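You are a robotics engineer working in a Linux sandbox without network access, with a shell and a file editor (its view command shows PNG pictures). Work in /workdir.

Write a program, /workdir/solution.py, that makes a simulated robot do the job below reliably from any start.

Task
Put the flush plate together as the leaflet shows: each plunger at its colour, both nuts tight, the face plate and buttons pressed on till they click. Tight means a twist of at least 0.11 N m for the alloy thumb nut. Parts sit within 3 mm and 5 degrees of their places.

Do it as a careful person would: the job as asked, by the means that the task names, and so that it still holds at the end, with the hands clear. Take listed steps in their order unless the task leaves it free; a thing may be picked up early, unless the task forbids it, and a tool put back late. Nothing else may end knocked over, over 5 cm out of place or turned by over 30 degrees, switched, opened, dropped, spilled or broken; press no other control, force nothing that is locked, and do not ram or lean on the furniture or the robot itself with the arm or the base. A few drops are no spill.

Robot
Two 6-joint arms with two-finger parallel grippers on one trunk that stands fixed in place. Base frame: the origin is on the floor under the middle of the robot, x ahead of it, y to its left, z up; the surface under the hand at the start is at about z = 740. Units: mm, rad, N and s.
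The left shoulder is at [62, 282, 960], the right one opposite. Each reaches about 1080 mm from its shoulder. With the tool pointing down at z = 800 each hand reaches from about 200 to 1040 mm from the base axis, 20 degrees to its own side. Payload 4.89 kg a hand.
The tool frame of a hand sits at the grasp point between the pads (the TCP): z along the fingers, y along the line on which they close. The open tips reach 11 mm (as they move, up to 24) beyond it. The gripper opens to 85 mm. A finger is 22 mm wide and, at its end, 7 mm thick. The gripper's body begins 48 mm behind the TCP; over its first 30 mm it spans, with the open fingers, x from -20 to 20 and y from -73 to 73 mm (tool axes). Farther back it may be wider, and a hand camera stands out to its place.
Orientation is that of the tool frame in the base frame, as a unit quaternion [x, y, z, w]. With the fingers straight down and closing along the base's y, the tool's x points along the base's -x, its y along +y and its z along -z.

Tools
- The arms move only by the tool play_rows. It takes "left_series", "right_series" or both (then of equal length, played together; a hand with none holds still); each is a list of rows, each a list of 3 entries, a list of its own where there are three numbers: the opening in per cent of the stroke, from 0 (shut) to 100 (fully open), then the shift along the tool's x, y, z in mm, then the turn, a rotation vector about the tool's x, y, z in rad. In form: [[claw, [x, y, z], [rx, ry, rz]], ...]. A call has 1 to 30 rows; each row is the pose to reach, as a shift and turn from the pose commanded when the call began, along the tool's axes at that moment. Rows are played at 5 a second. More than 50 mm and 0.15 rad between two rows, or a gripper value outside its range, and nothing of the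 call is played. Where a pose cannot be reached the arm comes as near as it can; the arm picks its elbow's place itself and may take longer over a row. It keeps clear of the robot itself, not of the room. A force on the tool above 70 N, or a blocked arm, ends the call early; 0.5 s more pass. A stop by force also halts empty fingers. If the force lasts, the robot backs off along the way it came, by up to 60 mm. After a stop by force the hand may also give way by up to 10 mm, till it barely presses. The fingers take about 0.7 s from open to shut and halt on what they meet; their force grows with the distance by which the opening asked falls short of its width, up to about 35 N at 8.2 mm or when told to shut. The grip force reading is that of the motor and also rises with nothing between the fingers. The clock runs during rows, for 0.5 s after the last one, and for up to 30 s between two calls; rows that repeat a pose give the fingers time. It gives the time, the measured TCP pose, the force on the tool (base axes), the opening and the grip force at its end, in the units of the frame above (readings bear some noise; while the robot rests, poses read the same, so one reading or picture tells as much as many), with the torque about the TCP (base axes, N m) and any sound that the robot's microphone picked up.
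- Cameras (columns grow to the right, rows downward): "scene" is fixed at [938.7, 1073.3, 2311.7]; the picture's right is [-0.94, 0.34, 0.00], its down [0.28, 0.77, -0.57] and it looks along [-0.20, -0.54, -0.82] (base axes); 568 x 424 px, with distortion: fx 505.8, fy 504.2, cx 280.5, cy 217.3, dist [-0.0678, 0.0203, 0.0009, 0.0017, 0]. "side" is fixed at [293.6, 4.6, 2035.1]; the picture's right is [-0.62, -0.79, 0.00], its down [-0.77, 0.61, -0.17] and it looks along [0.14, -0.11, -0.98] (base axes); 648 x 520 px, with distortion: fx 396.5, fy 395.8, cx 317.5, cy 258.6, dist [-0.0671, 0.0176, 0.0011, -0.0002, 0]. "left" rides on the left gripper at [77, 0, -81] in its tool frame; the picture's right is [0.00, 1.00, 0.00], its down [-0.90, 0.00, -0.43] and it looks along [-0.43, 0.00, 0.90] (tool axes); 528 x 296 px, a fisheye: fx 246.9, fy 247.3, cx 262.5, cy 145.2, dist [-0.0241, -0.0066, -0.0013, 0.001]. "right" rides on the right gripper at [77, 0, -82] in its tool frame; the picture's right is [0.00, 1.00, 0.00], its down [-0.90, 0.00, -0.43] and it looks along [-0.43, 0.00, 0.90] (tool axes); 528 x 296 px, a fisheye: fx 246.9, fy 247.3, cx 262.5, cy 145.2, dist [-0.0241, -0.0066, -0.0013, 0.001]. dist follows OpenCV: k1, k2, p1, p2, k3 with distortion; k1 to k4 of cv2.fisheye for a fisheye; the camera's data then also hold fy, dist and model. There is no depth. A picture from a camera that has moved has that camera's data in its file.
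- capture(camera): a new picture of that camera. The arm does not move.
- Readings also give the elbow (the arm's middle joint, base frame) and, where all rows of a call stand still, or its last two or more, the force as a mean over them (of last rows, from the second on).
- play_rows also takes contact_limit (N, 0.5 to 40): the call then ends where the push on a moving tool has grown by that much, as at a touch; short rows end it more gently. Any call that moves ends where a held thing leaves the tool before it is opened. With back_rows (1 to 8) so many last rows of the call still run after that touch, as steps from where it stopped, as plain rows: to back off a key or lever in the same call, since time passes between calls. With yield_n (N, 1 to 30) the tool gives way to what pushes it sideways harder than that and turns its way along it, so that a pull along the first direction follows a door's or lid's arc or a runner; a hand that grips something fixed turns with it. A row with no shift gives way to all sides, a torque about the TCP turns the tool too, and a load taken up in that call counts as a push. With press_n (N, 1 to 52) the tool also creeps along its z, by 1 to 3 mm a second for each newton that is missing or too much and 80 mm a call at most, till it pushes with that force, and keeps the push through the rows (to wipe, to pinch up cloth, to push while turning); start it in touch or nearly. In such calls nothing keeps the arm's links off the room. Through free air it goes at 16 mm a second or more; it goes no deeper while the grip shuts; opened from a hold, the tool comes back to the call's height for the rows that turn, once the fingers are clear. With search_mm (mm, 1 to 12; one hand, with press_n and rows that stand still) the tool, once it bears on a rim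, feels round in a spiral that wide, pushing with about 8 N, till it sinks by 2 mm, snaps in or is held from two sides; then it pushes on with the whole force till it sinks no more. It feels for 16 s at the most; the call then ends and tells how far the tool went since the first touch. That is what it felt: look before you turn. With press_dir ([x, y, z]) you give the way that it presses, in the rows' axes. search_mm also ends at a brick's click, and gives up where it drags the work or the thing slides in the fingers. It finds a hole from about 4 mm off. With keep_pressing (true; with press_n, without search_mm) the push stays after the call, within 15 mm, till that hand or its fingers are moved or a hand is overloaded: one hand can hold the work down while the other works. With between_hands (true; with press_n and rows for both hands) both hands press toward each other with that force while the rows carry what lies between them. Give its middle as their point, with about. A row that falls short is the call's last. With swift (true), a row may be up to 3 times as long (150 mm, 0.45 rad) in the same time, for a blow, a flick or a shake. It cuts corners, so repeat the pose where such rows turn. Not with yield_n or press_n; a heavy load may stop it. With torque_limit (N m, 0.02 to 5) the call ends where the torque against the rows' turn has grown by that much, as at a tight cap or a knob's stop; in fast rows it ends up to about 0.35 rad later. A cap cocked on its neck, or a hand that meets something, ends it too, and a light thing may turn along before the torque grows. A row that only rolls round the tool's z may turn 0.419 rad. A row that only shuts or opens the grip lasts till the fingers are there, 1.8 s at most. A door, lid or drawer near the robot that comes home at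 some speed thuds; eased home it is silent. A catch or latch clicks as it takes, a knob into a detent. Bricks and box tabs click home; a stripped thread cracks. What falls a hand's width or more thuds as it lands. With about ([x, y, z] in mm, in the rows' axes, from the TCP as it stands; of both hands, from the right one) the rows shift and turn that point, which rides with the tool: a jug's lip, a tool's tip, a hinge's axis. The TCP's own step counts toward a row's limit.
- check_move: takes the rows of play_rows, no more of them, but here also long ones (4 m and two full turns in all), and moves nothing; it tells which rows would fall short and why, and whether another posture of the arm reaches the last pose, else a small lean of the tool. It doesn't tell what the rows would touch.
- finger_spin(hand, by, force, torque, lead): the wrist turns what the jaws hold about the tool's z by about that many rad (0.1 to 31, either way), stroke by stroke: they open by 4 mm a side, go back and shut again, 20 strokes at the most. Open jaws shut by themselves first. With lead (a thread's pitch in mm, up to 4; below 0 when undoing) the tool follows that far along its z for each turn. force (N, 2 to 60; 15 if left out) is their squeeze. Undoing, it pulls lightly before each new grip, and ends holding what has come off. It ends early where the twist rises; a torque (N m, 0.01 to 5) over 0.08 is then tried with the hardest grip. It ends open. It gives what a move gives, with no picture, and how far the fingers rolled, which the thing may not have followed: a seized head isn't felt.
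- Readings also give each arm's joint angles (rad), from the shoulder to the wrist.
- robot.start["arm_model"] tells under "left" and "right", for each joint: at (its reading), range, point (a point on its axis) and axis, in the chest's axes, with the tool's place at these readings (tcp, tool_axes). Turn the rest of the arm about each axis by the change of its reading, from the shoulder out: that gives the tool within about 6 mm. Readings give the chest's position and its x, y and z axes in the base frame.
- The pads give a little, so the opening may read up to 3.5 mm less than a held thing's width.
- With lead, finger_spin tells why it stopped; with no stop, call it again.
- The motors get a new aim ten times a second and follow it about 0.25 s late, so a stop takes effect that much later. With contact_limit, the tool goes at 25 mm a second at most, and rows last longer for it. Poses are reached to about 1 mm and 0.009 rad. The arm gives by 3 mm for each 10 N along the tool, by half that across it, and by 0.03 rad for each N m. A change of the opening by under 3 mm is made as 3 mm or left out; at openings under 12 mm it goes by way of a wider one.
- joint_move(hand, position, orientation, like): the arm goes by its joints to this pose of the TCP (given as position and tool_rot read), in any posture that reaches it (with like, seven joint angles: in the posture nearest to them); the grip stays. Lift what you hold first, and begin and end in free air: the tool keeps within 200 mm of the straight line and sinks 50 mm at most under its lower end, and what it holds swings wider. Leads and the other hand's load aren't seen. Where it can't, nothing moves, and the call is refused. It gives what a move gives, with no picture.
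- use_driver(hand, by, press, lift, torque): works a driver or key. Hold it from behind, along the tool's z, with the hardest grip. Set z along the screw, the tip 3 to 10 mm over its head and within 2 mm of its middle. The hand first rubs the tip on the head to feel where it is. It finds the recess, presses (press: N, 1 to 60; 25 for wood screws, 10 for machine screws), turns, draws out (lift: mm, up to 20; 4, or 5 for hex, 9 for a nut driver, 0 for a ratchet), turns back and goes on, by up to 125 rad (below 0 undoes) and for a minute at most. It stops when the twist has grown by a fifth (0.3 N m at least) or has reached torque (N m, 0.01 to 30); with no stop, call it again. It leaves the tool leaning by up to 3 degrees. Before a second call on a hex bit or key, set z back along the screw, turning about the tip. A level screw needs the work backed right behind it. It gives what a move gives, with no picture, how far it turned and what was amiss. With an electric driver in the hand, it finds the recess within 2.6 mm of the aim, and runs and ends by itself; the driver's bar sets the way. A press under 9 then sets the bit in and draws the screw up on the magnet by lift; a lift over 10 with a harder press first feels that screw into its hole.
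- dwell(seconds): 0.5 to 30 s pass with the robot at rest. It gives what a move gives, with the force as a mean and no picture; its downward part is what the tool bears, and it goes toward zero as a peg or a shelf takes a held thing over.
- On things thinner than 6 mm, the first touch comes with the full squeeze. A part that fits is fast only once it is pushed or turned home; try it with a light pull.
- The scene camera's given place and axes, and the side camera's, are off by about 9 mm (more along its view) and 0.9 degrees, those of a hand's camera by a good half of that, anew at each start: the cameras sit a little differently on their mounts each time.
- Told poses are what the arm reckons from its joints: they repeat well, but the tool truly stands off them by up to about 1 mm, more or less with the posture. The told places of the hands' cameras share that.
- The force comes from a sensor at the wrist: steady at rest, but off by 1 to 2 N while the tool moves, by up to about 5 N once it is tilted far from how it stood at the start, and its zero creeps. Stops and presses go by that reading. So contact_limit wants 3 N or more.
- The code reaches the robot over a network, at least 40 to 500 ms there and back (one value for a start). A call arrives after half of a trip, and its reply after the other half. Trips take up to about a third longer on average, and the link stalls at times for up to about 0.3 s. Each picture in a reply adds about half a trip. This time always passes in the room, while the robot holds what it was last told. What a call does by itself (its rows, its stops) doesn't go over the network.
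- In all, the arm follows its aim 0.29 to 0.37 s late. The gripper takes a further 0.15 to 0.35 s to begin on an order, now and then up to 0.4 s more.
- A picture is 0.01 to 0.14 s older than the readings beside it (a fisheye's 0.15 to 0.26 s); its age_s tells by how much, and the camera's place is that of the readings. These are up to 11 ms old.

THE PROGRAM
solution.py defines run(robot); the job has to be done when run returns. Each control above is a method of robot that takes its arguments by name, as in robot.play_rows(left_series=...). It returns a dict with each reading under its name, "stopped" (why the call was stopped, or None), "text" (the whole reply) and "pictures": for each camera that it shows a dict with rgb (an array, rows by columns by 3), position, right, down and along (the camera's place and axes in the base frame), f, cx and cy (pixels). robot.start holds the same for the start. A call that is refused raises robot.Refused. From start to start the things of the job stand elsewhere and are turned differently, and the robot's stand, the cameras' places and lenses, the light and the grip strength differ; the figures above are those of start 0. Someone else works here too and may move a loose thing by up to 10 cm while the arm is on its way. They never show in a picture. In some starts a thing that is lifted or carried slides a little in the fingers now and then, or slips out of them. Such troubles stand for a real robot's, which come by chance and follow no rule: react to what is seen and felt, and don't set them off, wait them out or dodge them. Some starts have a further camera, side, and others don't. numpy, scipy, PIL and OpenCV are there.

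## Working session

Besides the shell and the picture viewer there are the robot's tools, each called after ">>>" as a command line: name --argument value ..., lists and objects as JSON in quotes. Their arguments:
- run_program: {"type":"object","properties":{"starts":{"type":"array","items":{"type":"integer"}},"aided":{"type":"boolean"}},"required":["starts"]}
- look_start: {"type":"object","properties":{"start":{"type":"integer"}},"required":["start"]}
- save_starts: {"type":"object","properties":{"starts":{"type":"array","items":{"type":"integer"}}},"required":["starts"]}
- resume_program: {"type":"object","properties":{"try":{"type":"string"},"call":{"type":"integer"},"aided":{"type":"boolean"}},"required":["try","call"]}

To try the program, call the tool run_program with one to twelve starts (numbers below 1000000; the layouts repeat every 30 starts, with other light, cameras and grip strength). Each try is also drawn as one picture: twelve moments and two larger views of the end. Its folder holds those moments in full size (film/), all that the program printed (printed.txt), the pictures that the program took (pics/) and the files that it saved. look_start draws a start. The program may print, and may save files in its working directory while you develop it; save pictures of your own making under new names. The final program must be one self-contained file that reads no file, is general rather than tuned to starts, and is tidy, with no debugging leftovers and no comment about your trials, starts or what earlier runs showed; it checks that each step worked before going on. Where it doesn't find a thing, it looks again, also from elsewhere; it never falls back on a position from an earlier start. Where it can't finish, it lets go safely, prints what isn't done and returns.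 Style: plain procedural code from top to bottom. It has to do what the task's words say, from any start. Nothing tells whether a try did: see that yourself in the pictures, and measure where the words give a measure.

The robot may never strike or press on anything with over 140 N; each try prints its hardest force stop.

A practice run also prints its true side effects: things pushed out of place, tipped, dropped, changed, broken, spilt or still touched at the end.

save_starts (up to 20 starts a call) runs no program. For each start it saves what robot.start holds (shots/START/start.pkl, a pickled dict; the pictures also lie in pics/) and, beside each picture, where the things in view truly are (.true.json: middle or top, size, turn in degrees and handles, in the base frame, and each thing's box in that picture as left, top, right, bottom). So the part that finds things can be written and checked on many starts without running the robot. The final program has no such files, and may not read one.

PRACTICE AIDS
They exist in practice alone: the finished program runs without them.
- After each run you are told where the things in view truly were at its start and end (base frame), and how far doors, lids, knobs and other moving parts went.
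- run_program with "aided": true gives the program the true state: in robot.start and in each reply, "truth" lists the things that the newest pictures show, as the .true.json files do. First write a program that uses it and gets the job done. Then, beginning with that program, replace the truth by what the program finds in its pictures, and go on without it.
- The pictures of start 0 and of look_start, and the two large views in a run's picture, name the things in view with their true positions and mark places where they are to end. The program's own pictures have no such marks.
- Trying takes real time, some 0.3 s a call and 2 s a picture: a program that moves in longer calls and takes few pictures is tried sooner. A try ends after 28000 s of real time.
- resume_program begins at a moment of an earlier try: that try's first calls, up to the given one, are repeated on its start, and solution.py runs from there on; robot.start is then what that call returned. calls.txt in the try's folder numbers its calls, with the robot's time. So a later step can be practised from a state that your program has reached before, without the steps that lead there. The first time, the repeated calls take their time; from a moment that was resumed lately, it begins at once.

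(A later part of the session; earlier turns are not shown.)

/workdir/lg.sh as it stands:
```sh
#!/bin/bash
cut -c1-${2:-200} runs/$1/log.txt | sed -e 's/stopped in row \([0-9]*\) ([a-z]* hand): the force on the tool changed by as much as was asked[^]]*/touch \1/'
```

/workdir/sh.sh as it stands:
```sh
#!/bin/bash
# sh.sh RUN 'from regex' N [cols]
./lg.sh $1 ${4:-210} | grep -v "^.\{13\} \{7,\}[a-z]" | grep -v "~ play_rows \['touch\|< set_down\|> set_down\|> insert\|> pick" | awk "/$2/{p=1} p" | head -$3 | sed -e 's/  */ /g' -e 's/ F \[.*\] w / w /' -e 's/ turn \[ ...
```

```bash
cd /workdir && ./lg.sh 021_start256 200 | grep -A22 "228.0 c123 .*fix_frame" | cut -c1-190; echo; ./sh.sh 021_start252 'install ..plate' 75 230
```

```text
  228.0 c123     < fix_frame True support 0.70 shift [0.26, -0.05, 0.0] turn [0.0, 0.0, 0.06] [750.  -19.6 740. ] tilt 0.0 yaw 168.9 [est-true [ 0.  -0.6  0. ] tilt 0 yaw 169] 
  228.0 c123          board [769.4 303.4 740. ] tilt 0.0 yaw 90.0 {} [est-true [  1.4   0.4 -15. ] tilt 0 yaw -90]
  228.0 c123          board [ 769.6 -321.9  740. ] tilt 0.0 yaw 90.0 {} [est-true [ 1.6  1.1 -4. ] tilt 0 yaw -90]
  228.0 c123          plate [ 876.8 -351.7  755.6] tilt 0.0 yaw 162.3 {'plate': 1.0} [est-true [-0.2 -0.7  0.6] tilt 0 yaw 162]
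  228.0 c123          bar [905.  350.7 754.7] tilt 0.0 yaw -177.9 {'bar': 1.0} [est-true [ 0.  -1.3  1.7] tilt 0 yaw 2]
  228.0 c123          blue plunger [766.6 450.7 762.7] tilt 0.0 yaw 0.0 {'blue plunger': 0.63} [est-true [ 0.6 -1.3 -0.3] tilt 0 yaw 40]
  228.0 c123          green plunger [758.3 285.6 772.5] tilt 0.0 yaw -0.0 {'green plunger': 0.6} [est-true [ 0.3 -1.4  0.5] tilt 0 yaw 157]
  228.0 c123          large button [ 668.2 -268.5  759. ] tilt 0.0 yaw 0.0 {'large button': 0.8, 'small button': 0.34} [est-true [ 0.2 -0.5  0. ] tilt 0 yaw -90]
  228.0 c123          nut [663.2 207.1 753.8] tilt 0.0 yaw -0.0 {'spring': 0.29, 'nut': 0.75, 'holder': 0.31} [est-true [ 0.2 -0.9 -0.2] tilt 0 yaw -90]
  228.0 c123          holder [748.2 227.2 759.5] tilt 0.0 yaw -0.0 {'spring': 0.52, 'nut': 0.43, 'holder': 0.7} 
  228.0 c123          holder [748.3 376.9 759.9] tilt 0.0 yaw -0.0 {'spring': 0.54, 'nut': 0.41, 'holder': 0.69} 
  228.0 c123          small button [ 656.3 -467.2  756.5] tilt 19.0 yaw -2.7 {'large button': 0.29, 'small button': 0.67} [est-true [ 0.3 -0.2  0.5] tilt 20 yaw 34]
  228.0 c123          spring [608.4 238.9 751.7] tilt 15.0 yaw 0.1 {'spring': 0.47, 'nut': 0.49, 'holder': 0.41} [est-true [ 3.4 -5.1 -5.3] tilt 24 yaw -109]
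  228.0 c123          spring [606.4 379.5 759.1] tilt 78.9 yaw -0.8 {'spring': 0.37, 'nut': 0.45, 'holder': 0.29} [est-true [  1.4 135.5   2.1] tilt 24 yaw -109]
  228.0 c123          spring [780.1  -9.1 755. ] tilt 7.2 yaw -0.2 {'spring': 0.36, 'nut': 0.45, 'holder': 0.34} [est-true [ 2.1  1.9 -2. ] tilt 90 yaw 52]
  228.0 c123          spring [ 684.2 -231.5  760.2] tilt 86.6 yaw -22.8 {'spring': 0.27, 'nut': 0.3, 'holder': 0.15} [est-true [ -93.8 -220.5    3.2] tilt 90 yaw 52]
  228.0 c123          spring [923.3 386.9 762.3] tilt 81.8 yaw -0.3 {'spring': 0.24, 'nut': 0.26, 'holder': 0.14} [est-true [318.3 142.9   5.3] tilt 24 yaw -109]
  228.0 c123          spring [ 832.  -346.1  773.7] tilt 0.0 yaw -0.0 {'spring': 0.2, 'nut': 0.28, 'holder': 0.2} [est-true [  54.  -335.1   16.7] tilt 90 yaw 52]
  228.0 c123     < take_stock leaflet [944. -12.] cpu 12
  251.1 c130   < inspect spring [604.4 243.  757.1] tilt 22.5 yaw -0.0 {'spring': 0.55, 'nut': 0.44, 'holder': 0.37} [est-true [-0.6 -1.   0.1] tilt 24 yaw -109] 
  251.1 c130   < best_plan 1 price 0.57 lean -15 end 7 width 26.4 take 45 direct None 
  251.1 c130   > pick ('left', 'spring', 130)
  261.2 c133     < lower gap 0.0 off [0.4, -0.02] turn [-0.26, -0.24, 0.02] F [-0.1, 0.2, -0.1] w 45.2 

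 1351.9 c489 > install ('plate', array([ 0., 0., 53.]))
 1363.3 c496 < inspect plate [ 721.9 -320.8 754.9] tilt 0.0 yaw 175.5 {'plate': 0.78} [est-true [-0.1 -0.8 -0.1] tilt 0 yaw 176] 
 1372.1 c501 < fix_frame True support 0.82 shift [0.06, 3.54, 0.0] turn [0.0, 0.0, -2.25] [606.2 116.2 740. ] tilt 0.0 yaw 153.1 [est-true [ 0.2 -0.8 0. ] tilt 0 yaw 153] 
 1372.1 c501 < best_plan 1 price 0.62 lean 0 end -0 width 37.6 take 60 direct True 
 1380.1 c504 < lower gap 0.1 off [0.05, 0.24] w 60.5 
 1384.0 c506 < pick True w 37.4 support 0.83 shift [-0.2, -0.13, 0.07] turn [0.0, 0.0, 0.03] 
 1392.1 c510 INJECTED DROP plate offset [ 7. -26. 36.] [([614.0, 89.0, 799.0], 4, array([-19., 21., 59.]))]
 1392.1 c510 < lose plate 
 1394.6 c511 < insert False 
 1394.6 c511 > came_to_its_seat 
 1402.8 c514 < lower gap 8.2 off [0.8, 0.78] w 0.0 
 1404.2 c515 < came_to_its_seat False 
 1404.2 c515 > survey None
 1433.9 c533 < fix_frame False support 0.35 shift [0.1, 0.22, 0.0] turn [0.0, 0.0, 0.18] [606.2 116.2 740. ] tilt 0.0 yaw 153.1 [est-true [ 0.2 -0.8 0. ] tilt 0 yaw 153] 
 1433.9 c533 < take_stock leaflet [792. 92.] cpu 15
 1458.2 c539 < inspect plate [614.2 87.9 798.9] tilt 4.3 yaw 155.5 {'plate': 0.75} [est-true [ 0.2 -1.1 -0.1] tilt 4 yaw 156] 
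 1458.2 c539 < best_plan 1 price 0.60 lean -4 end -0 width 37.6 take 60 direct False 
 1464.8 c542 < lower gap 0.4 off [-0.57, 0.18] w 60.5 
 1468.8 c544 < pick True w 37.4 support 0.80 shift [-0.08, 0.12, 0.12] turn [-0.0, -0.0, 0.07] 
 1482.2 c546 < lower gap -0.2 off [0.0, -0.3] w 37.4 
 1492.5 c554 < inspect plate [614.2 87.3 798.9] tilt 4.3 yaw 155.5 {'plate': 0.74} [est-true [ 0.2 -0.7 -0.1] tilt 4 yaw 156] 
 1492.5 c554 < best_plan 1 price 0.60 lean -4 end -0 width 37.6 take 60 direct False 
 1499.7 c557 < lower gap -0.3 off [-0.65, -0.3] w 60.5 
 1503.5 c559 < pick True w 37.4 support 0.82 shift [-0.09, 0.05, -0.07] turn [0.0, -0.0, 0.01] 
 1513.7 c561 < lower gap -0.3 off [-0.4, 0.1] w 37.4 
 1524.2 c569 < inspect plate [613.6 87.2 798.7] tilt 4.3 yaw 155.4 {'plate': 0.75} [est-true [-0.4 -0.8 -0.3] tilt 4 yaw 156] 
 1524.2 c569 < best_plan 1 price 0.60 lean -4 end -0 width 37.6 take 60 direct False 
 1531.4 c572 < lower gap -0.2 off [-0.76, 0.37] w 60.5 
 1535.3 c574 < pick True w 37.4 support 0.81 shift [-0.15, -0.04, 0.18] turn [0.0, 0.0, 0.03] 
 1547.3 c576 < lower gap 0.3 off [0.4, 0.7] w 37.4 
 1557.9 c584 < inspect plate [613.3 88.3 798.9] tilt 4.3 yaw 155.4 {'plate': 0.74} [est-true [ 0.3 -0.7 -0.1] tilt 4 yaw 155] 
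 1557.9 c584 < best_plan 1 price 0.60 lean -4 end -0 width 37.6 take 60 direct False 
 1565.1 c587 < lower gap 0.6 off [-0.31, 0.5] w 60.5 
 1569.1 c589 < pick True w 37.4 support 0.80 shift [-0.17, 0.12, 0.11] turn [0.0, 0.0, 0.03] 
 1581.6 c591 < lower gap -0.2 off [0.0, -0.1] w 37.4 
 1592.1 c599 < inspect plate [613. 88.3 798.8] tilt 4.4 yaw 155.3 {'plate': 0.74} [est-true [ 0. -0.7 -0.2] tilt 4 yaw 155] 
 1592.1 c599 < best_plan 1 price 0.67 lean -4 end -0 width 37.6 take 60 direct False 
 1599.3 c602 < lower gap 0.5 off [-0.26, -0.01] w 60.5 
 1602.6 c604 < pick True w 37.4 support 0.81 shift [0.06, 0.0, 0.17] turn [-0.0, 0.0, 0.02] 
 1616.0 c606 < lower gap -0.1 off [0.4, 0.4] w 37.4 
 1626.4 c614 < inspect plate [613.4 88.8 799. ] tilt 4.2 yaw 155.3 {'plate': 0.74} [est-true [ 0.4 -0.2 -0. ] tilt 4 yaw 155] 
 1626.4 c614 < best_plan 1 price 0.67 lean -4 end -0 width 37.6 take 60 direct False 
 1633.6 c617 < lower gap -0.0 off [-0.14, 0.22] w 60.5 
 1637.5 c619 < pick True w 37.4 support 0.80 shift [0.09, 0.27, 0.09] turn [-0.0, 0.0, 0.03] 
 1648.3 c621 < lower gap 5.9 off [0.5, -0.5] w 37.4 
 1658.7 c629 < inspect plate [613.8 88.2 798.9] tilt 4.3 yaw 155.2 {'plate': 0.74} [est-true [-0.2 -0.8 -0.1] tilt 4 yaw 155] 
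 1658.7 c629 < best_plan 1 price 0.60 lean -4 end -0 width 37.6 take 60 direct False 
 1665.9 c632 < lower gap -0.1 off [-0.39, -0.31] w 59.8 
 1669.8 c634 < pick True w 37.4 support 0.81 shift [-0.2, 0.05, -0.09] turn [-0.0, 0.0, 0.04] 
 1684.8 c636 < lower gap 0.3 off [-0.2, 0.4] w 37.4 
 1695.1 c644 < inspect plate [613.8 88.4 799. ] tilt 4.4 yaw 155.3 {'plate': 0.74} [est-true [-0.2 -0.6 -0. ] tilt 4 yaw 155] 
 1695.1 c644 < best_plan 1 price 0.67 lean -4 end -0 width 37.6 take 60 direct False 
 1702.3 c647 < lower gap 0.1 off [-0.01, -0.07] w 60.5 
 1706.2 c649 < pick True w 37.4 support 0.82 shift [0.15, -0.07, -0.08] turn [-0.0, 0.0, 0.01] 
 1719.9 c651 < lower gap 0.1 off [-0.2, 0.2] w 37.4 
 1730.3 c659 < inspect plate [613.8 88.5 799. ] tilt 4.4 yaw 155.2 {'plate': 0.74} [est-true [-0.2 -0.5 -0. ] tilt 4 yaw 155] 
 1730.3 c659 < best_plan 1 price 0.73 lean -4 end -0 width 37.6 take 60 direct False 
 1737.5 c662 < lower gap 0.3 off [0.57, -0.0] w 60.5 
 1741.5 c664 < pick True w 37.4 support 0.82 shift [0.21, 0.28, 0.06] turn [0.0, -0.0, 0.06] 
 1753.6 c666 < lower gap 6.0 off [0.3, 0.2] w 37.4 
 1764.0 c674 < inspect plate [614.4 88.2 798.8] tilt 4.2 yaw 155.2 {'plate': 0.73} [est-true [ 0.4 -0.8 -0.2] tilt 4 yaw 155] 
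 1764.0 c674 < best_plan 1 price 0.60 lean -4 end -0 width 37.6 take 60 direct False 
 1771.1 c677 < lower gap -0.5 off [0.35, 0.95] w 59.8 
 1774.4 c679 < pick True w 37.4 support 0.81 shift [0.1, 0.23, 0.14] turn [-0.0, 0.0, 0.03] 
 1787.5 c681 < lower gap -0.4 off [0.3, -0.1] w 37.4 
 1798.0 c689 < inspect plate [614.6 88.3 798.9] tilt 4.3 yaw 155.2 {'plate': 0.75} [est-true [-0.4 -0.7 -0.1] tilt 4 yaw 155] 
 1798.0 c689 < best_plan 1 price 0.60 lean -4 end -0 width 37.6 take 60 direct False 
 1805.1 c692 < lower gap -0.0 off [-0.4, 0.44] w 60.5 
 1809.0 c694 < pick True w 37.4 support 0.81 shift [-0.12, -0.07, -0.15] turn [0.0, 0.0, 0.02] 
 1821.4 c696 < lower gap 0.2 off [0.2, -0.2] w 37.4 
 1831.7 c704 < inspect plate [615.2 88.5 798.9] tilt 4.3 yaw 155.7 {'plate': 0.75} [est-true [ 0.2 -0.5 -0.1] tilt 4 yaw 156] 
 1831.7 c704 < best_plan 1 price 2.14 lean -7 end -3 width 37.6 take 60 direct False 
 1838.7 c707 < lower gap -0.1 off [-0.28, 0.38] w 60.5 
 1842.6 c709 < pick True w 37.4 support 0.82 shift [0.1, 0.43, 0.04] turn [-0.0, -0.0, -0.03] 
 1853.2 c711 < lower gap 0.4 off [0.2, 0.2] w 37.4 
```

View /workdir/runs/021_start252/film.png

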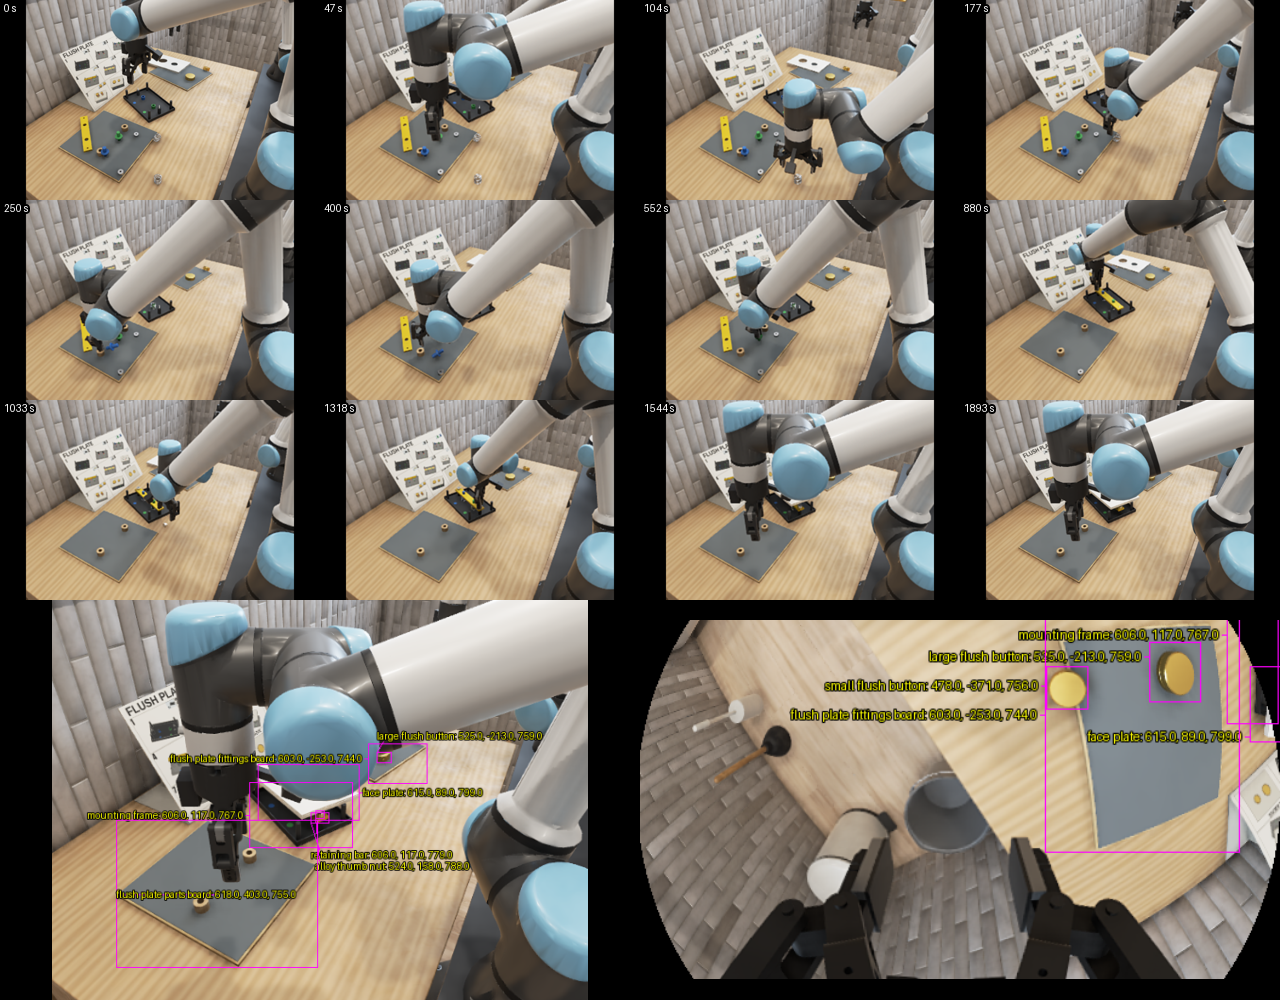

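```bash
cd /workdir && ./sh.sh 021_start263 'install ..small' 60 230; echo ======; ./sh.sh 021_start252 'install ..blue' 60 200 | grep -v "lower\|fix_frame\|seen_in"
```

```text
 1316.3 c433 > install ('small button', array([45., 0., 58.]))
 1325.8 c439 < like_underside 0.00 
 1325.8 c439 < like_underside -0.24 
 1325.8 c439 < inspect small button [ 633.7 -358.5 758. ] tilt 0.0 yaw -0.0 {'large button': 0.18, 'small button': 0.62} [est-true [-0.3 -0.5 -1. ] tilt 0 yaw 98] 
 1325.8 c439 < best_plan 1 price 0.04 lean -0 end -0 width 41.6 take 58 direct True 
 1334.1 c442 < lower gap -0.1 off [0.25, 0.56] w 58.0 
 1338.0 c444 < pick True w 41.5 support 0.64 shift [0.02, -0.18, 0.13] turn [-0.0, -0.0, 0.0] 
 1345.9 c448 INJECTED DROP small button offset [-23. -83. 24.] [([724.0, -19.0, 818.0], 0, array([-53., 10., 78.]))]
 1345.9 c448 < lose small button 
 1348.5 c449 < insert False 
 1348.5 c449 > came_to_its_seat 
 1358.7 c452 < lower gap -7.3 off [0.13, 0.24] w 0.0 
 1360.2 c453 < came_to_its_seat False 
 1360.2 c453 > survey None
 1393.5 c471 < fix_frame True support 0.61 shift [0.53, -1.18, 0.0] turn [0.0, 0.0, 0.5] [745.3 31.8 740. ] tilt 0.0 yaw 79.9 [est-true [ 1.3 -0.2 0. ] tilt 0 yaw 79] 
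 1393.5 c471 < take_stock leaflet [896. 56.] cpu 7
 1411.2 c477 < like_underside 0.00 
 1411.2 c477 < like_underside -0.22 
 1411.2 c477 < inspect small button [ 254.5 -265.2 761.7] tilt 60.1 yaw 0.0 {'large button': 0.23, 'small button': 0.26} [est-true [-469.5 -246.2 -56.3] tilt 0 yaw -164] 
 1411.2 c477 > search_near None
 1423.0 c483 < search_near small button [723.1 -16.3 818.5] tilt 26.7 yaw -0.6 {'small button': 0.37} [est-true [-0.9 2.7 0.5] tilt 0 yaw -164] 
 1436.3 c489 < like_underside 0.00 
 1436.3 c489 < like_underside -0.25 
 1436.3 c489 < inspect small button [723.8 -19.4 817.7] tilt 0.0 yaw -0.1 {'large button': 0.35, 'small button': 0.55} [est-true [-0.2 -0.4 -0.3] tilt 0 yaw -164] 
 1436.3 c489 < best_plan 1 price 0.03 lean -0 end -0 width 41.6 take 58 direct True 
 1444.4 c492 < lower gap -0.3 off [0.5, -0.53] w 58.3 
 1448.6 c494 < pick True w 42.0 support 0.49 shift [-0.34, 0.72, 0.18] turn [-0.0, -0.0, 0.0] 
 1451.3 c496 < seen_in_hand True support 0.69 shift [-0.47, 0.11, 0.24] turn [0.0, -0.47, -0.0] [est-true [ 0.6 -0.8 0.2] tilt 0 yaw -99] v0496_insert.pkl 
 1451.3 c496 < fix_frame True support 0.80 shift [-0.85, 1.09, 0.0] turn [0.0, 0.0, -0.49] [744.1 31.2 740. ] tilt 0.0 yaw 79.4 [est-true [ 0.1 -0.8 0. ] tilt 0 yaw 79] 
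 1455.6 c497 < lower gap 0.3 off [0.14, -0.25] w 42.0 
 1455.6 c497 < insert True 
 1458.9 c499 > press_home 
 1462.8 c502 ~ play_rows ['heard: snap', 'touch 13] {'contact_limit': 18}
 1466.5 c502 < lower gap 1.1 off [1.0, 0.49] w 0.0 
 1467.9 c503 < press_home True 
 1467.9 c503 < install True cpu 16
======
 235.3 c113 > install ('blue plunger', array([-45., 0., 33.]))
 244.9 c119 < inspect blue plunger [577.1 474.3 772. ] tilt 0.0 yaw 0.3 {'blue plunger': 0.61} [est-true [-0.9 -0.7 -0. ] tilt 2 yaw 170] 
 244.9 c119 < best_plan 1 price 0.03 lean -0 end -0 width 14.0 take 40 direct True 
 250.1 c121 < pick False w 39.9 support 0.14 shift [-0.07, 0.55, 0.02] turn [-0.0, 0.0, -0.0] 
 259.0 c127 < inspect blue plunger [589.9 474.5 770.9] tilt 143.3 yaw 68.5 {'blue plunger': 0.2} [est-true [73.9 59.5 7.9] tilt 111 yaw -39] 
 259.0 c127 > survey None
 287.5 c144 < take_stock leaflet [792. 92.] cpu 13
 312.3 c151 < inspect blue plunger [516. 414.7 763.5] tilt 110.1 yaw -53.5 {'blue plunger': 0.46} [est-true [-0. -0.3 0.5] tilt 111 yaw -39] 
 312.3 c151 < best_plan 1 price 4.11 lean -25 end -25 width 12.0 take 38 direct None 
 324.4 c156 < pick True w 11.9 support 0.63 shift [-0.49, -0.42, 0.07] turn [0.0, -0.0, -0.0] 
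 342.1 c166 < inspect blue plunger [534.2 479.8 763. ] tilt 108.3 yaw 13.3 {'blue plunger': 0.46} [est-true [-0.8 -0.2 -0. ] tilt 110 yaw 6] 
 342.1 c166 < best_plan 1 price 12.64 lean 0 end 0 width 12.0 take 38 direct None 
 355.6 c172 < pick True w 11.9 support 0.59 shift [0.23, -0.29, 0.02] turn [0.0, -0.0, -0.0] 
 372.4 c182 < inspect blue plunger [535.4 464.5 763.3] tilt 110.3 yaw -15.7 {'blue plunger': 0.48} [est-true [-0.6 -0.5 0.3] tilt 110 yaw -16] 
 372.4 c182 < best_plan 1 price 12.66 lean 5 end 5 width 12.0 take 38 direct None 
 386.2 c188 < pick True w 11.5 support 0.55 shift [0.2, -0.81, -0.03] turn [-0.0, 0.0, -0.0] 
 406.0 c199 < inspect blue plunger [536.6 450.7 763.2] tilt 111.7 yaw -47.2 {'blue plunger': 0.48} [est-true [-0.4 -1.3 0.2] tilt 110 yaw 142] 
 406.0 c199 < best_plan 1 price 2.81 lean 15 end -29 width 14.0 take 40 direct None 
 419.1 c204 < pick True w 13.6 support 0.49 shift [-0.01, 0.12, -0.04] turn [-0.0, 0.0, 0.0] 
 439.7 c215 < inspect blue plunger [536.6 450.1 762.9] tilt 62.7 yaw -15.3 {'blue plunger': 0.48} [est-true [-0.4 -0.9 -0.1] tilt 65 yaw -30] 
 439.7 c215 < best_plan 1 price 12.87 lean -10 end -10 width 14.0 take 40 direct None 
 454.1 c221 < pick True w 13.6 support 0.42 shift [-0.37, -0.25, -0.13] turn [0.0, 0.0, -0.0] 
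 474.6 c232 < inspect blue plunger [536.6 479.3 763.1] tilt 64.6 yaw -5.2 {'blue plunger': 0.47} [est-true [-0.4 -0.7 0.1] tilt 65 yaw 172] 
 474.6 c232 < best_plan 1 price 1.25 lean 35 end -29 width 14.0 take 40 direct None 
 490.0 c238 < pick True w 13.6 support 0.56 shift [0.33, 0.6, 0.05] turn [0.0, 0.0, -0.0] 
 509.5 c248 < inspect blue plunger [535.9 465.4 771.6] tilt 0.0 yaw -0.0 {'blue plunger': 0.56} [est-true [-0.1 -0.6 -0.4] tilt 0 yaw 87] 
 509.5 c248 < best_plan 1 price 0.03 lean -0 end -0 width 14.0 take 40 direct True 
 521.2 c253 < pick True w 14.0 support 0.55 shift [-0.31, 0.0, -0.09] turn [0.0, -0.0, -0.0] 
 528.9 c256 < insert True 
 532.0 c259 < seen_on_seat True blue plunger support 0.63 shift [0.59, -0.14, 0.84] turn [0.02, -0.2, 0.0] 
 532.0 c259 < install True cpu 32
 532.0 c259 > install ('green plunger', array([45., 0., 33.]))
 541.3 c265 < inspect green plunger [581.3 387.1 771.5] tilt 0.0 yaw -0.0 {'green plunger': 0.57} [est-true [-0.7 -0.9 -0.5] tilt 0 yaw -77] 
 541.3 c265 < best_plan 1 price 0.02 lean -0 end -0 width 14.0 take 40 direct True 
 553.9 c270 < pick True w 14.0 support 0.52 shift [-0.14, 0.03, -0.02] turn [-0.0, 0.0, -0.0] 
 561.0 c273 < insert True 
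 564.1 c276 < seen_on_seat True green plunger support 0.60 shift [0.22, -0.03, -0.05] turn [-0.05, 0.23, -0.0] 
 564.1 c276 < install True 
 564.1 c276 > install ('bar', array([ 0., 0., 39.]))
```

View /workdir/runs/021_start263/film.png

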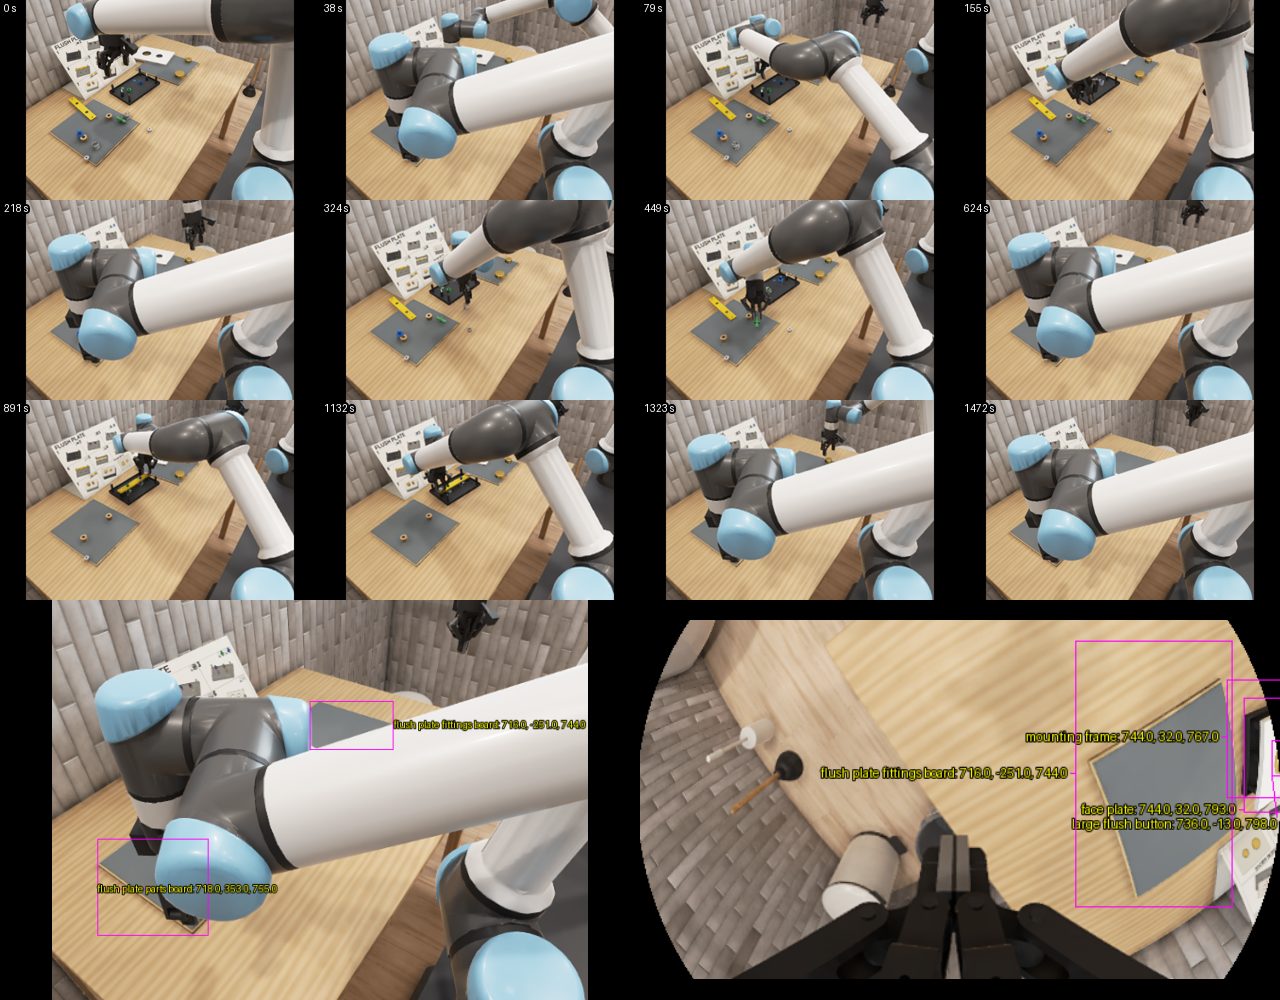

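```bash
cd /workdir && ./sh.sh 021_start249 'install ..bar' 120 230 | grep -v "like_under\|seen_in_hand True"; for r in runs/021_*; do echo $r $(grep -A12 "install ('plate" $r/log.txt | grep -m1 fix_frame | sed 's/.*fix_frame//' | cut -c1-70); done
```

```text
 540.9 c274 > install ('bar', array([ 0., 0., 39.]))
 548.8 c280 < inspect bar [831.2 286.8 753.4] tilt 0.0 yaw 81.5 {'bar': 0.79} [est-true [ 0.2 -0.2 0.4] tilt 0 yaw 81] 
 548.8 c280 < best_plan 1 price 0.43 lean -0 end -0 width 32.0 take 50 direct True 
 553.6 c283 < lower gap 0.1 off [-0.07, -0.49] w 50.3 
 556.6 c285 < pick True w 31.8 support 0.89 shift [0.02, 0.03, 0.07] turn [-0.0, -0.0, 0.03] 
 563.9 c288 < fix_frame True support 0.84 shift [0.16, 0.24, 0.0] turn [0.0, 0.0, 0.12] [675.7 0.2 740. ] tilt 0.0 yaw -76.7 [est-true [-0.3 0.2 0. ] tilt 0 yaw -77] 
 568.6 c289 < lower gap 0.2 off [0.47, -0.07] w 31.8 
 568.6 c289 < insert True 
 571.5 c292 < seen_on_seat True bar support 0.74 shift [-0.19, 0.17, 0.14] turn [0.02, -0.09, -0.08] 
 571.5 c292 < install True 
 571.5 c292 > install ('nut', array([-92. , 0. , 48.5]))
 579.8 c298 < inspect nut [514.4 198.9 745.1] tilt 0.0 yaw -0.0 {'spring': 0.2, 'nut': 0.81, 'holder': 0.19} [est-true [ 0.4 -0.1 0.1] tilt 0 yaw -75] 
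 579.8 c298 < best_plan 1 price 0.02 lean 0 end 0 width 19.6 take 35 direct True 
 587.1 c301 < lower gap 0.4 off [0.5, -0.02] w 34.8 
 590.3 c303 < pick True w 20.0 support 0.67 shift [0.23, -0.12, 0.01] turn [-0.0, -0.0, -0.0] 
 593.1 c305 < fix_frame True support 0.76 shift [-0.28, 0.42, 0.0] turn [0.0, 0.0, 0.03] [676.1 0.6 740. ] tilt 0.0 yaw -76.6 [est-true [0.1 0.6 0. ] tilt 0 yaw -77] 
 596.2 c306 < lower gap -0.4 off [0.36, -0.03] w 20.0 
 596.2 c306 < insert True 
 596.2 c306 > tighten 
 596.2 c307 ~ finger_spin ['fingers rolled: 17.279', 'strokes: 7'] {'hand': 'left', 'by': 31, 'force': 20, 'torque': 0.15, 'lead': 0.8}
 659.9 c309 ~ finger_spin ['fingers rolled: 15.708', 'strokes: 6'] {'hand': 'left', 'by': 31, 'force': 20, 'torque': 0.15, 'lead': 0.8}
 722.0 c311 ~ finger_spin ['fingers rolled: 4.451', 'strokes: 4', 'stopped: the twist at the wrist rose to the torque asked for'] {'hand': 'left', 'by': 31, 'force': 20, 'torque': 0.15, 'lead': 0.8}
 756.9 c312 ~ finger_spin ['fingers rolled: 0.0', 'strokes: 2', 'stopped: the twist at the wrist rose to the torque asked for'] {'hand': 'left', 'by': 0.6, 'force': 20, 'torque': 0.22, 'lead': 0.8}
 769.5 c313 ~ finger_spin ['fingers rolled: 0.0', 'strokes: 2', 'stopped: the twist at the wrist rose to the torque asked for'] {'hand': 'left', 'by': 0.6, 'force': 20, 'torque': 0.22, 'lead': 0.8}
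 789.0 c317 < lower gap 0.0 off [0.87, -0.11] w 0.0 
 790.2 c318 < tighten True 
 790.2 c318 < install True 
 790.2 c318 > install ('nut', array([92. , 0. , 48.5]))
 798.0 c324 < inspect nut [586.2 352.1 754.2] tilt 0.0 yaw -0.1 {'spring': 0.25, 'nut': 0.8, 'holder': 0.26} [est-true [0.2 0.1 0.2] tilt 0 yaw 47] 
 798.0 c324 < best_plan 1 price 0.04 lean -0 end -0 width 19.6 take 35 direct True 
 806.5 c327 < lower gap -0.2 off [0.43, -0.39] w 35.5 
 809.5 c329 < pick True w 19.6 support 0.72 shift [-0.17, -0.14, 0.03] turn [0.0, -0.0, 0.0] 
 813.2 c331 < fix_frame False support 0.10 shift [-0.21, 0.61, 0.0] turn [0.0, 0.0, -0.27] [676.1 0.6 740. ] tilt 0.0 yaw -76.6 [est-true [20.1 2.6 0. ] tilt 0 yaw -89] 
 813.2 c331 < insert False 
 819.1 c333 < lower gap -0.2 off [-0.01, 0.43] w 19.6 
 822.1 c335 > survey None
 848.4 c352 < fix_frame False support 0.22 shift [-0.6, -1.84, 0.0] turn [0.0, 0.0, 0.56] [676.1 0.6 740. ] tilt 0.0 yaw -76.6 [est-true [20.1 2.6 0. ] tilt 0 yaw -89] 
 848.4 c352 < take_stock leaflet [892. -48.] cpu 13
 875.8 c359 < inspect nut [ 722.7 -154.7 745.4] tilt 0.0 yaw 0.0 {'spring': 0.2, 'nut': 0.71, 'holder': 0.21} [est-true [0.7 0.3 0.4] tilt 0 yaw -29] 
 875.8 c359 < best_plan 1 price 0.07 lean 0 end 0 width 19.6 take 35 direct True 
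 883.5 c362 < lower gap 0.3 off [-0.1, -0.76] w 35.1 
 886.6 c364 < pick True w 20.0 support 0.69 shift [0.31, -0.07, 0.05] turn [0.0, 0.0, -0.0] 
 892.4 c368 INJECTED DROP nut offset [0. 0. 4.] [([657.0, -94.0, 793.0], 0, array([93., -1., 53.])), ([654.0, 90.0, 788.0], 0, array([-91., -1., 48.]))]
 892.4 c368 < lose nut 
 894.4 c369 < insert False 
 894.4 c369 > came_to_its_seat 
 902.7 c372 < lower gap 5.0 off [-0.02, -0.24] w 0.0 
 904.0 c373 > finish_nut 5.0
 909.6 c375 < lower gap -0.4 off [0.58, -0.54] w 34.8 
 911.2 c376 > tighten 
 911.2 c377 ~ finger_spin ['fingers rolled: 17.453', 'strokes: 7'] {'hand': 'left', 'by': 31, 'force': 20, 'torque': 0.15, 'lead': 0.8}
 975.1 c379 ~ finger_spin ['fingers rolled: 15.708', 'strokes: 6'] {'hand': 'left', 'by': 31, 'force': 20, 'torque': 0.15, 'lead': 0.8}
 1037.5 c381 ~ finger_spin ['fingers rolled: 4.433', 'strokes: 4', 'stopped: the twist at the wrist rose to the torque asked for'] {'hand': 'left', 'by': 31, 'force': 20, 'torque': 0.15, 'lead': 0.8}
 1072.4 c382 ~ finger_spin ['fingers rolled: 0.0', 'strokes: 2', 'stopped: the twist at the wrist rose to the torque asked for'] {'hand': 'left', 'by': 0.6, 'force': 20, 'torque': 0.22, 'lead': 0.8}
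 1085.1 c383 ~ finger_spin ['fingers rolled: 0.0', 'strokes: 2', 'stopped: the twist at the wrist rose to the torque asked for'] {'hand': 'left', 'by': 0.6, 'force': 20, 'torque': 0.22, 'lead': 0.8}
 1104.7 c387 < lower gap 0.2 off [0.28, -0.54] w 0.0 
 1106.0 c388 < tighten True 
 1106.0 c388 < finish_nut True 
 1106.0 c388 < came_to_its_seat True 
 1106.0 c388 < install True cpu 20
 1106.0 c388 > install ('plate', array([ 0., 0., 53.]))
 1106.0 c388 > survey None
 1131.8 c405 < fix_frame False support 0.25 shift [0.08, -1.27, 0.0] turn [0.0, 0.0, -0.11] [656.7 -1.3 740. ] tilt 0.0 yaw -89.0 [est-true [-16.3 0.7 0. ] tilt 0 yaw -100] 
 1131.8 c405 < take_stock leaflet [892. -48.] cpu 14
 1155.6 c411 < inspect plate [ 756.2 -345.5 756.2] tilt 0.0 yaw -82.5 {'plate': 0.79} [est-true [ 0.2 -0.5 1.2] tilt 0 yaw -83] 
 1163.2 c416 < fix_frame True support 0.74 shift [1.21, 0.66, 0.0] turn [0.0, 0.0, -0.16] [673.3 -2.9 740. ] tilt 0.0 yaw -98.9 [est-true [ 0.3 -0.9 0. ] tilt 0 yaw -100] 
 1163.2 c416 < best_plan 1 price 0.22 lean -0 end -0 width 37.6 take 60 direct True 
 1169.7 c419 < lower gap -0.1 off [0.58, 0.34] w 60.3 
 1173.2 c421 < pick True w 37.7 support 0.84 shift [-0.05, -0.09, 0.01] turn [0.0, 0.0, 0.02] 
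 1179.6 c424 < lower gap 2.2 off [0.03, -0.03] w 37.7 
 1179.6 c424 < insert True 
 1182.5 c426 > press_home 
 1186.4 c429 ~ play_rows ['heard: snap', 'touch 15] {'contact_limit': 30}
 1190.1 c429 < lower gap 1.0 off [0.45, 0.19] w 0.0 
 1191.4 c430 < press_home True 
 1191.4 c430 < install True cpu 16
 1191.4 c430 > install ('large button', array([-45., 0., 58.]))
 1199.8 c436 < inspect large button [ 593. -276.2 759. ] tilt 0.0 yaw 0.0 {'large button': 0.54, 'small button': 0.21} [est-true [-0. -0.2 -0. ] tilt 0 yaw 141] 
 1199.8 c436 < best_plan 1 price 0.31 lean -0 end -0 width 58.0 take 74 direct True 
 1206.4 c439 < lower gap 0.1 off [1.03, 0.15] w 74.0 
 1210.0 c441 < pick True w 57.4 support 0.55 shift [0.18, -0.24, 0.11] turn [-0.0, -0.0, 0.0] 
 1216.5 c445 INJECTED DROP large button offset [-2. -9. 26.] [([681.0, 42.0, 799.0], 0, array([-46., 1., 59.]))]
 1216.5 c445 < lose large button 
 1218.7 c446 < insert False 
 1218.7 c446 > came_to_its_seat 
 1227.4 c449 < lower gap 2.8 off [0.08, -0.27] w 0.0 
 1228.7 c450 > press_home 
 1230.3 c452 ~ play_rows ['heard: snap', 'touch 12] {'contact_limit': 18}
 1233.5 c452 < lower gap 2.1 off [0.68, -0.07] w 0.0 
 1234.7 c453 < press_home True 
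 1234.7 c453 < came_to_its_seat True 
 1234.7 c453 < install True 
 1234.7 c453 > install ('small button', array([45., 0., 58.]))
 1234.7 c453 > survey None
 1263.9 c471 < fix_frame True support 0.55 shift [-0.69, -1.61, 0.0] turn [0.0, 0.0, 0.36] [671.9 -2. 740. ] tilt 0.0 yaw -98.6 [est-true [-1.1 0. 0. ] tilt 0 yaw -100] 
 1263.9 c471 < take_stock leaflet [892. -48.] cpu 9
 1281.7 c477 < inspect small button [ 557. -447.1 756.4] tilt 20.8 yaw 0.3 {'large button': 0.14, 'small button': 0.47} [est-true [-0. -1.1 0.4] tilt 19 yaw -99] 
 1281.7 c477 < best_plan 1 price 0.78 lean 15 end -6 width 41.6 take 58 direct None 
 1292.9 c481 < lower gap -0.5 off [0.21, 0.0] w 58.5 
 1296.6 c483 < pick True w 42.5 support 0.46 shift [0.03, 0.09, -0.0] turn [0.0, -0.0, 0.0] 
 1305.1 c486 < lower gap 2.0 off [0.53, 0.17] w 42.5 
 1315.6 c494 < inspect small button [ 508.8 -450.9 749.5] tilt 0.0 yaw -0.2 {'large button': 0.18, 'small button': 0.49} [est-true [ 0.8 -0.9 -0.5] tilt 0 yaw 79] 
 1315.6 c494 < best_plan 1 price 0.03 lean 0 end 0 width 41.6 take 58 direct True 
 1322.5 c497 < lower gap -0.6 off [0.06, 0.51] w 58.1 
runs/021_start240 True support 0.80 shift [0.47, -0.7, 0.0] turn [0.0, 0.0, -0.55] [753
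runs/021_start247 True support 0.81 shift [1.42, 0.8, 0.0] turn [0.0, 0.0, -0.29] [699.
runs/021_start248 True support 0.81 shift [-0.73, 0.04, 0.0] turn [0.0, 0.0, -0.06] [60
runs/021_start249 False support 0.25 shift [0.08, -1.27, 0.0] turn [0.0, 0.0, -0.11] [6
runs/021_start252 True support 0.82 shift [0.06, 3.54, 0.0] turn [0.0, 0.0, -2.25] [606
runs/021_start253 True support 0.81 shift [-0.29, 1.67, 0.0] turn [0.0, 0.0, -0.16] [59
runs/021_start256
runs/021_start259 True support 0.77 shift [-0.23, 3.5, 0.0] turn [0.0, 0.0, -2.89] [698
runs/021_start262 True support 0.77 shift [0.61, 1.73, 0.0] turn [0.0, 0.0, -0.21] [616
runs/021_start263 False support 0.27 shift [-4.17, 1.77, 0.0] turn [0.0, 0.0, 0.13] [74
runs/021_start267 True support 0.76 shift [0.52, 0.82, 0.0] turn [0.0, 0.0, -0.57] [700
runs/021_start268 True support 0.77 shift [0.23, 1.12, 0.0] turn [0.0, 0.0, -0.67] [726
```

```bash
cd /workdir && python3 - <<'EOF'
import glob,re
for pre in ('013','014','015','017','018','021'):
    out=[]
    for d in sorted(glob.glob('runs/%s_*'%pre)):
        try: L=open(d+'/log.txt').read().split('\n')
        except: continue
        yaw=None; after=False
        for l in L:
            m=re.search(r'fix_frame.*tilt 0.0 yaw (-?[\d.]+) \[est-true .* yaw (-?\d+)\]',l)
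            if m:
                y=float(m.group(1)) if 'True' in l else float(m.group(2))
                if after and yaw is not None: out.append(round((y-yaw+180)%360-180,1))
                yaw=y; after=False
            if '< tighten True' in l: after=True
    print(pre,out)
EOF
grep -h "TORQUE" runs/018_*/log.txt | cut -c1-120 | head -60
```

```text
013 [0.2, -0.7, 0.0, -0.5]
014 [-0.2, -0.6, -0.6, -0.2, -0.9, -0.1, 0.1, -0.7, -0.5, -0.4, 0.1, -0.1, 0.1, 0.3, 0.2, -0.4, -0.5, -0.5, 0.1, -0.5, -0.4, -0.4, -0.4]
015 [0.0, 0.3, -0.2, 0.2, -0.2, -0.2, 0.1, 68.0, 0.4, -0.1]
017 [-0.5, -0.1, 0.0, 0.0, -0.4, -0.2, 0.1, -0.9, -0.2, -0.2, 0.1, 0.2, -0.5, -0.6, -0.2, 0.0, -0.1, -0.7, -0.2, 0.0, -0.7, -2.4, -0.5]
018 [0.2, -1.2, -0.5, -0.8, -0.1, -0.6, -0.1, -0.2, 0.1, -0.3, -0.2, -0.5, -0.6, -1.2, -0.2, -0.5, -0.4, -0.5, 0.1, -0.1, 0.1, -0.8]
021 [-1.3, -0.5, -0.5, -0.3, 0.1, 0.0, -12.4, -11.0, -0.7, -2.2, -5.2, -0.1, -1.9, -2.9, -0.1, -0.2, -0.1, -4.1, -2.2, -0.5, -0.2, -0.7]
 1046.2 c405   TORQUE start 0.0 [('mounting', 80.0), ('alloy th', 89.0)]
 1047.8 c407   TORQUE 0.8 0.19 [('mounting', 79.0), ('alloy th', 89.0)]
  914.9 c392   TORQUE start 0.0 [('mounting', -2.0), ('alloy th', 66.0)]
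  916.3 c394   TORQUE 0.7 0.1 [('mounting', -2.0), ('alloy th', 65.0)]
  917.8 c396   TORQUE 1.6 0.11 [('mounting', -2.0), ('alloy th', 64.0)]
  919.2 c398   TORQUE 2.5 0.09 [('mounting', -2.0), ('alloy th', 63.0)]
  920.6 c400   TORQUE 3.4 0.12 [('mounting', -2.0), ('alloy th', 62.0)]
  922.0 c402   TORQUE 4.2 0.11 [('mounting', -2.0), ('alloy th', 62.0)]
  923.4 c404   TORQUE 5.3 0.11 [('mounting', -2.0), ('alloy th', 62.0)]
  924.8 c406   TORQUE 6.2 0.1 [('mounting', -2.0), ('alloy th', 61.0)]
  926.2 c408   TORQUE 6.6 0.12 [('mounting', -2.0), ('alloy th', 61.0)]
  927.6 c410   TORQUE 8.0 0.1 [('mounting', -2.0), ('alloy th', 61.0)]
  929.0 c412   TORQUE 8.3 0.11 [('mounting', -2.0), ('alloy th', 61.0)]
  930.5 c413   TORQUE 9.7 0.07 
  931.7 c414   TORQUE 10.3 0.03 
  933.0 c415   TORQUE 11.2 0.07 
 1135.2 c414   TORQUE start 0.04 [('mounting', 135.0), ('alloy th', -133.0)]
 1136.8 c415   TORQUE 0.2 0.06 
 1138.1 c417   TORQUE 2.1 0.08 [('mounting', 135.0), ('alloy th', -133.0)]
 1139.6 c418   TORQUE 2.4 0.07 
 1141.0 c419   TORQUE 3.3 0.05 
 1142.3 c420   TORQUE 4.5 0.06 
 1143.6 c421   TORQUE 5.2 0.04 
 1145.0 c422   TORQUE 6.0 0.05 
 1146.3 c423   TORQUE 7.1 0.0 
 1147.7 c424   TORQUE 7.4 0.02 
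 1149.0 c425   TORQUE 9.0 -0.04 
 1150.3 c426   TORQUE 9.0 -0.03 
 1151.7 c427   TORQUE 10.7 -0.02 
 1153.0 c428   TORQUE 11.1 -0.02 
  961.5 c393   TORQUE start -0.02 [('mounting', -14.0), ('alloy th', 10.0)]
  963.0 c395   TORQUE 0.4 0.09 [('mounting', -14.0), ('alloy th', 10.0)]
  964.6 c397   TORQUE 1.7 0.08 [('mounting', -14.0), ('alloy th', 10.0)]
  966.1 c399   TORQUE 2.7 0.08 [('mounting', -14.0), ('alloy th', 10.0)]
  967.6 c400   TORQUE 3.6 0.06 
  969.0 c401   TORQUE 4.1 0.03 
  970.4 c402   TORQUE 5.3 0.05 
  971.8 c403   TORQUE 5.9 0.05 
  973.1 c404   TORQUE 6.9 0.0 
  974.5 c405   TORQUE 7.9 0.0 
  975.9 c406   TORQUE 8.4 0.07 
  977.2 c408   TORQUE 9.6 0.08 [('mounting', -14.0), ('alloy th', 9.0)]
  978.8 c409   TORQUE 10.3 0.03 
  980.1 c411   TORQUE 11.1 0.09 [('mounting', -14.0), ('alloy th', 9.0)]
 1500.3 c531   TORQUE start 0.04 [('mounting', 159.0), ('alloy th', -34.0)]
 1502.4 c533   TORQUE 0.3 0.09 [('mounting', 159.0), ('alloy th', -34.0)]
 1504.4 c534   TORQUE 1.7 0.07 
 1505.9 c536   TORQUE 2.5 0.08 [('mounting', 159.0), ('alloy th', -36.0)]
 1508.0 c538   TORQUE 3.5 0.1 [('mounting', 159.0), ('alloy th', -37.0)]
 1510.0 c540   TORQUE 4.4 0.12 [('mounting', 159.0), ('alloy th', -38.0)]
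 1512.0 c542   TORQUE 4.9 0.12 [('mounting', 159.0), ('alloy th', -38.0)]
 1514.1 c544   TORQUE 6.4 0.09 [('mounting', 159.0), ('alloy th', -38.0)]
 1516.3 c545   TORQUE 6.7 0.07 
 1517.8 c547   TORQUE 7.7 0.08 [('mounting', 159.0), ('alloy th', -39.0)]
 1520.0 c549   TORQUE 8.6 0.08 [('mounting', 159.0), ('alloy th', -39.0)]
 1522.1 c550   TORQUE 9.6 0.06 
 1523.8 c552   TORQUE 10.4 0.09 [('mounting', 159.0), ('alloy th', -40.0)]
 1525.9 c554   TORQUE 11.0 0.08 [('mounting', 159.0), ('alloy th', -40.0)]
  951.9 c385   TORQUE start -0.01 [('mounting', -54.0), ('alloy th', -167.0)]
  953.3 c387   TORQUE 0.4 0.09 [('mounting', -54.0), ('alloy th', -167.0)]
```

```bash
cd /workdir && cat xq.py | head -60; cat mkres.py; ls runs/021_start249/*.pkl | grep state; grep -n "finger_spin" runs/021_start249/calls.txt | cut -c1-200
```

```text
def yaws(hand, seat):
    state["robot"].capture(camera=hand); middle = placed(state["frame"], seat[0])
    f = [t for t in DEV["truth"] if kind_of(t["name"]) == "frame"][0]
    n = [t for t in DEV["truth"] if kind_of(t["name"]) == "nut" and length(t["centre"] - middle) < 25]
    return f"frame {f['yaw']} {f['centre'][:2]} nut {n and (n[0]['yaw'] - f['yaw'], n[0]['centre'][2])}"
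def start_x(robot):
    DEV["log"] = open("log.txt", "w")
    saved = pickle.loads(list(RESUMES.values())[0])
    state.update(saved, robot=Spy(robot), reading=robot.start, lost={}, held=None)
    state["opening"]["left"] = width("left")
    return "left", SEATS["nut"][0]
def sp(hand, seat, by, torque, force=20, lead=0.8):
    r = note(state["robot"].finger_spin(hand=hand, by=by, force=force, torque=torque, lead=lead)); state["opening"][hand] = width(hand)
    print("spin", torque, [l[:70] for l in r["text"].split("\n") if l.startswith(("fingers", "strokes", "stopped", "heard"))], yaws(hand, seat))
"""python3 mkres.py N_MOUNTS run:call[:lost kind] ...  -> res.py holding states keyed by clock"""
import sys,glob,pickle,re
R={}
for a in sys.argv[2:]:
    run,call,*lost=a.split(':'); call=int(call)
    f=[f for f in sorted(glob.glob(f'runs/{run}/state*.pkl')) if int(f[-8:-4])<=call][-1]
    st=pickle.load(open(f,'rb'))
    if lost: st['lost']={lost[0]}; st['stale']=True
    clock=[float(l.split()[1]) for l in open(f'runs/{run}/calls.txt') if l.split()[0]==str(call)][0]
    R[clock]=pickle.dumps(st); print(a,f,clock,len(st['mounted']))
open('res.py','w').write(f'RESUMES = {R!r}\nRESUME = True\nMOUNTS = {sys.argv[1]}\n')
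runs/021_start249/state0045.pkl
runs/021_start249/state0100.pkl
runs/021_start249/state0138.pkl
runs/021_start249/state0186.pkl
runs/021_start249/state0274.pkl
runs/021_start249/state0292.pkl
runs/021_start249/state0318.pkl
runs/021_start249/state0388.pkl
runs/021_start249/state0430.pkl
runs/021_start249/state0453.pkl
307:307 658.9 s finger_spin
309:309 721.0 s finger_spin
311:311 756.9 s finger_spin
312:312 769.5 s finger_spin
313:313 781.7 s finger_spin
377:377 974.1 s finger_spin
379:379 1036.5 s finger_spin
381:381 1072.4 s finger_spin
382:382 1085.1 s finger_spin
383:383 1097.6 s finger_spin
```

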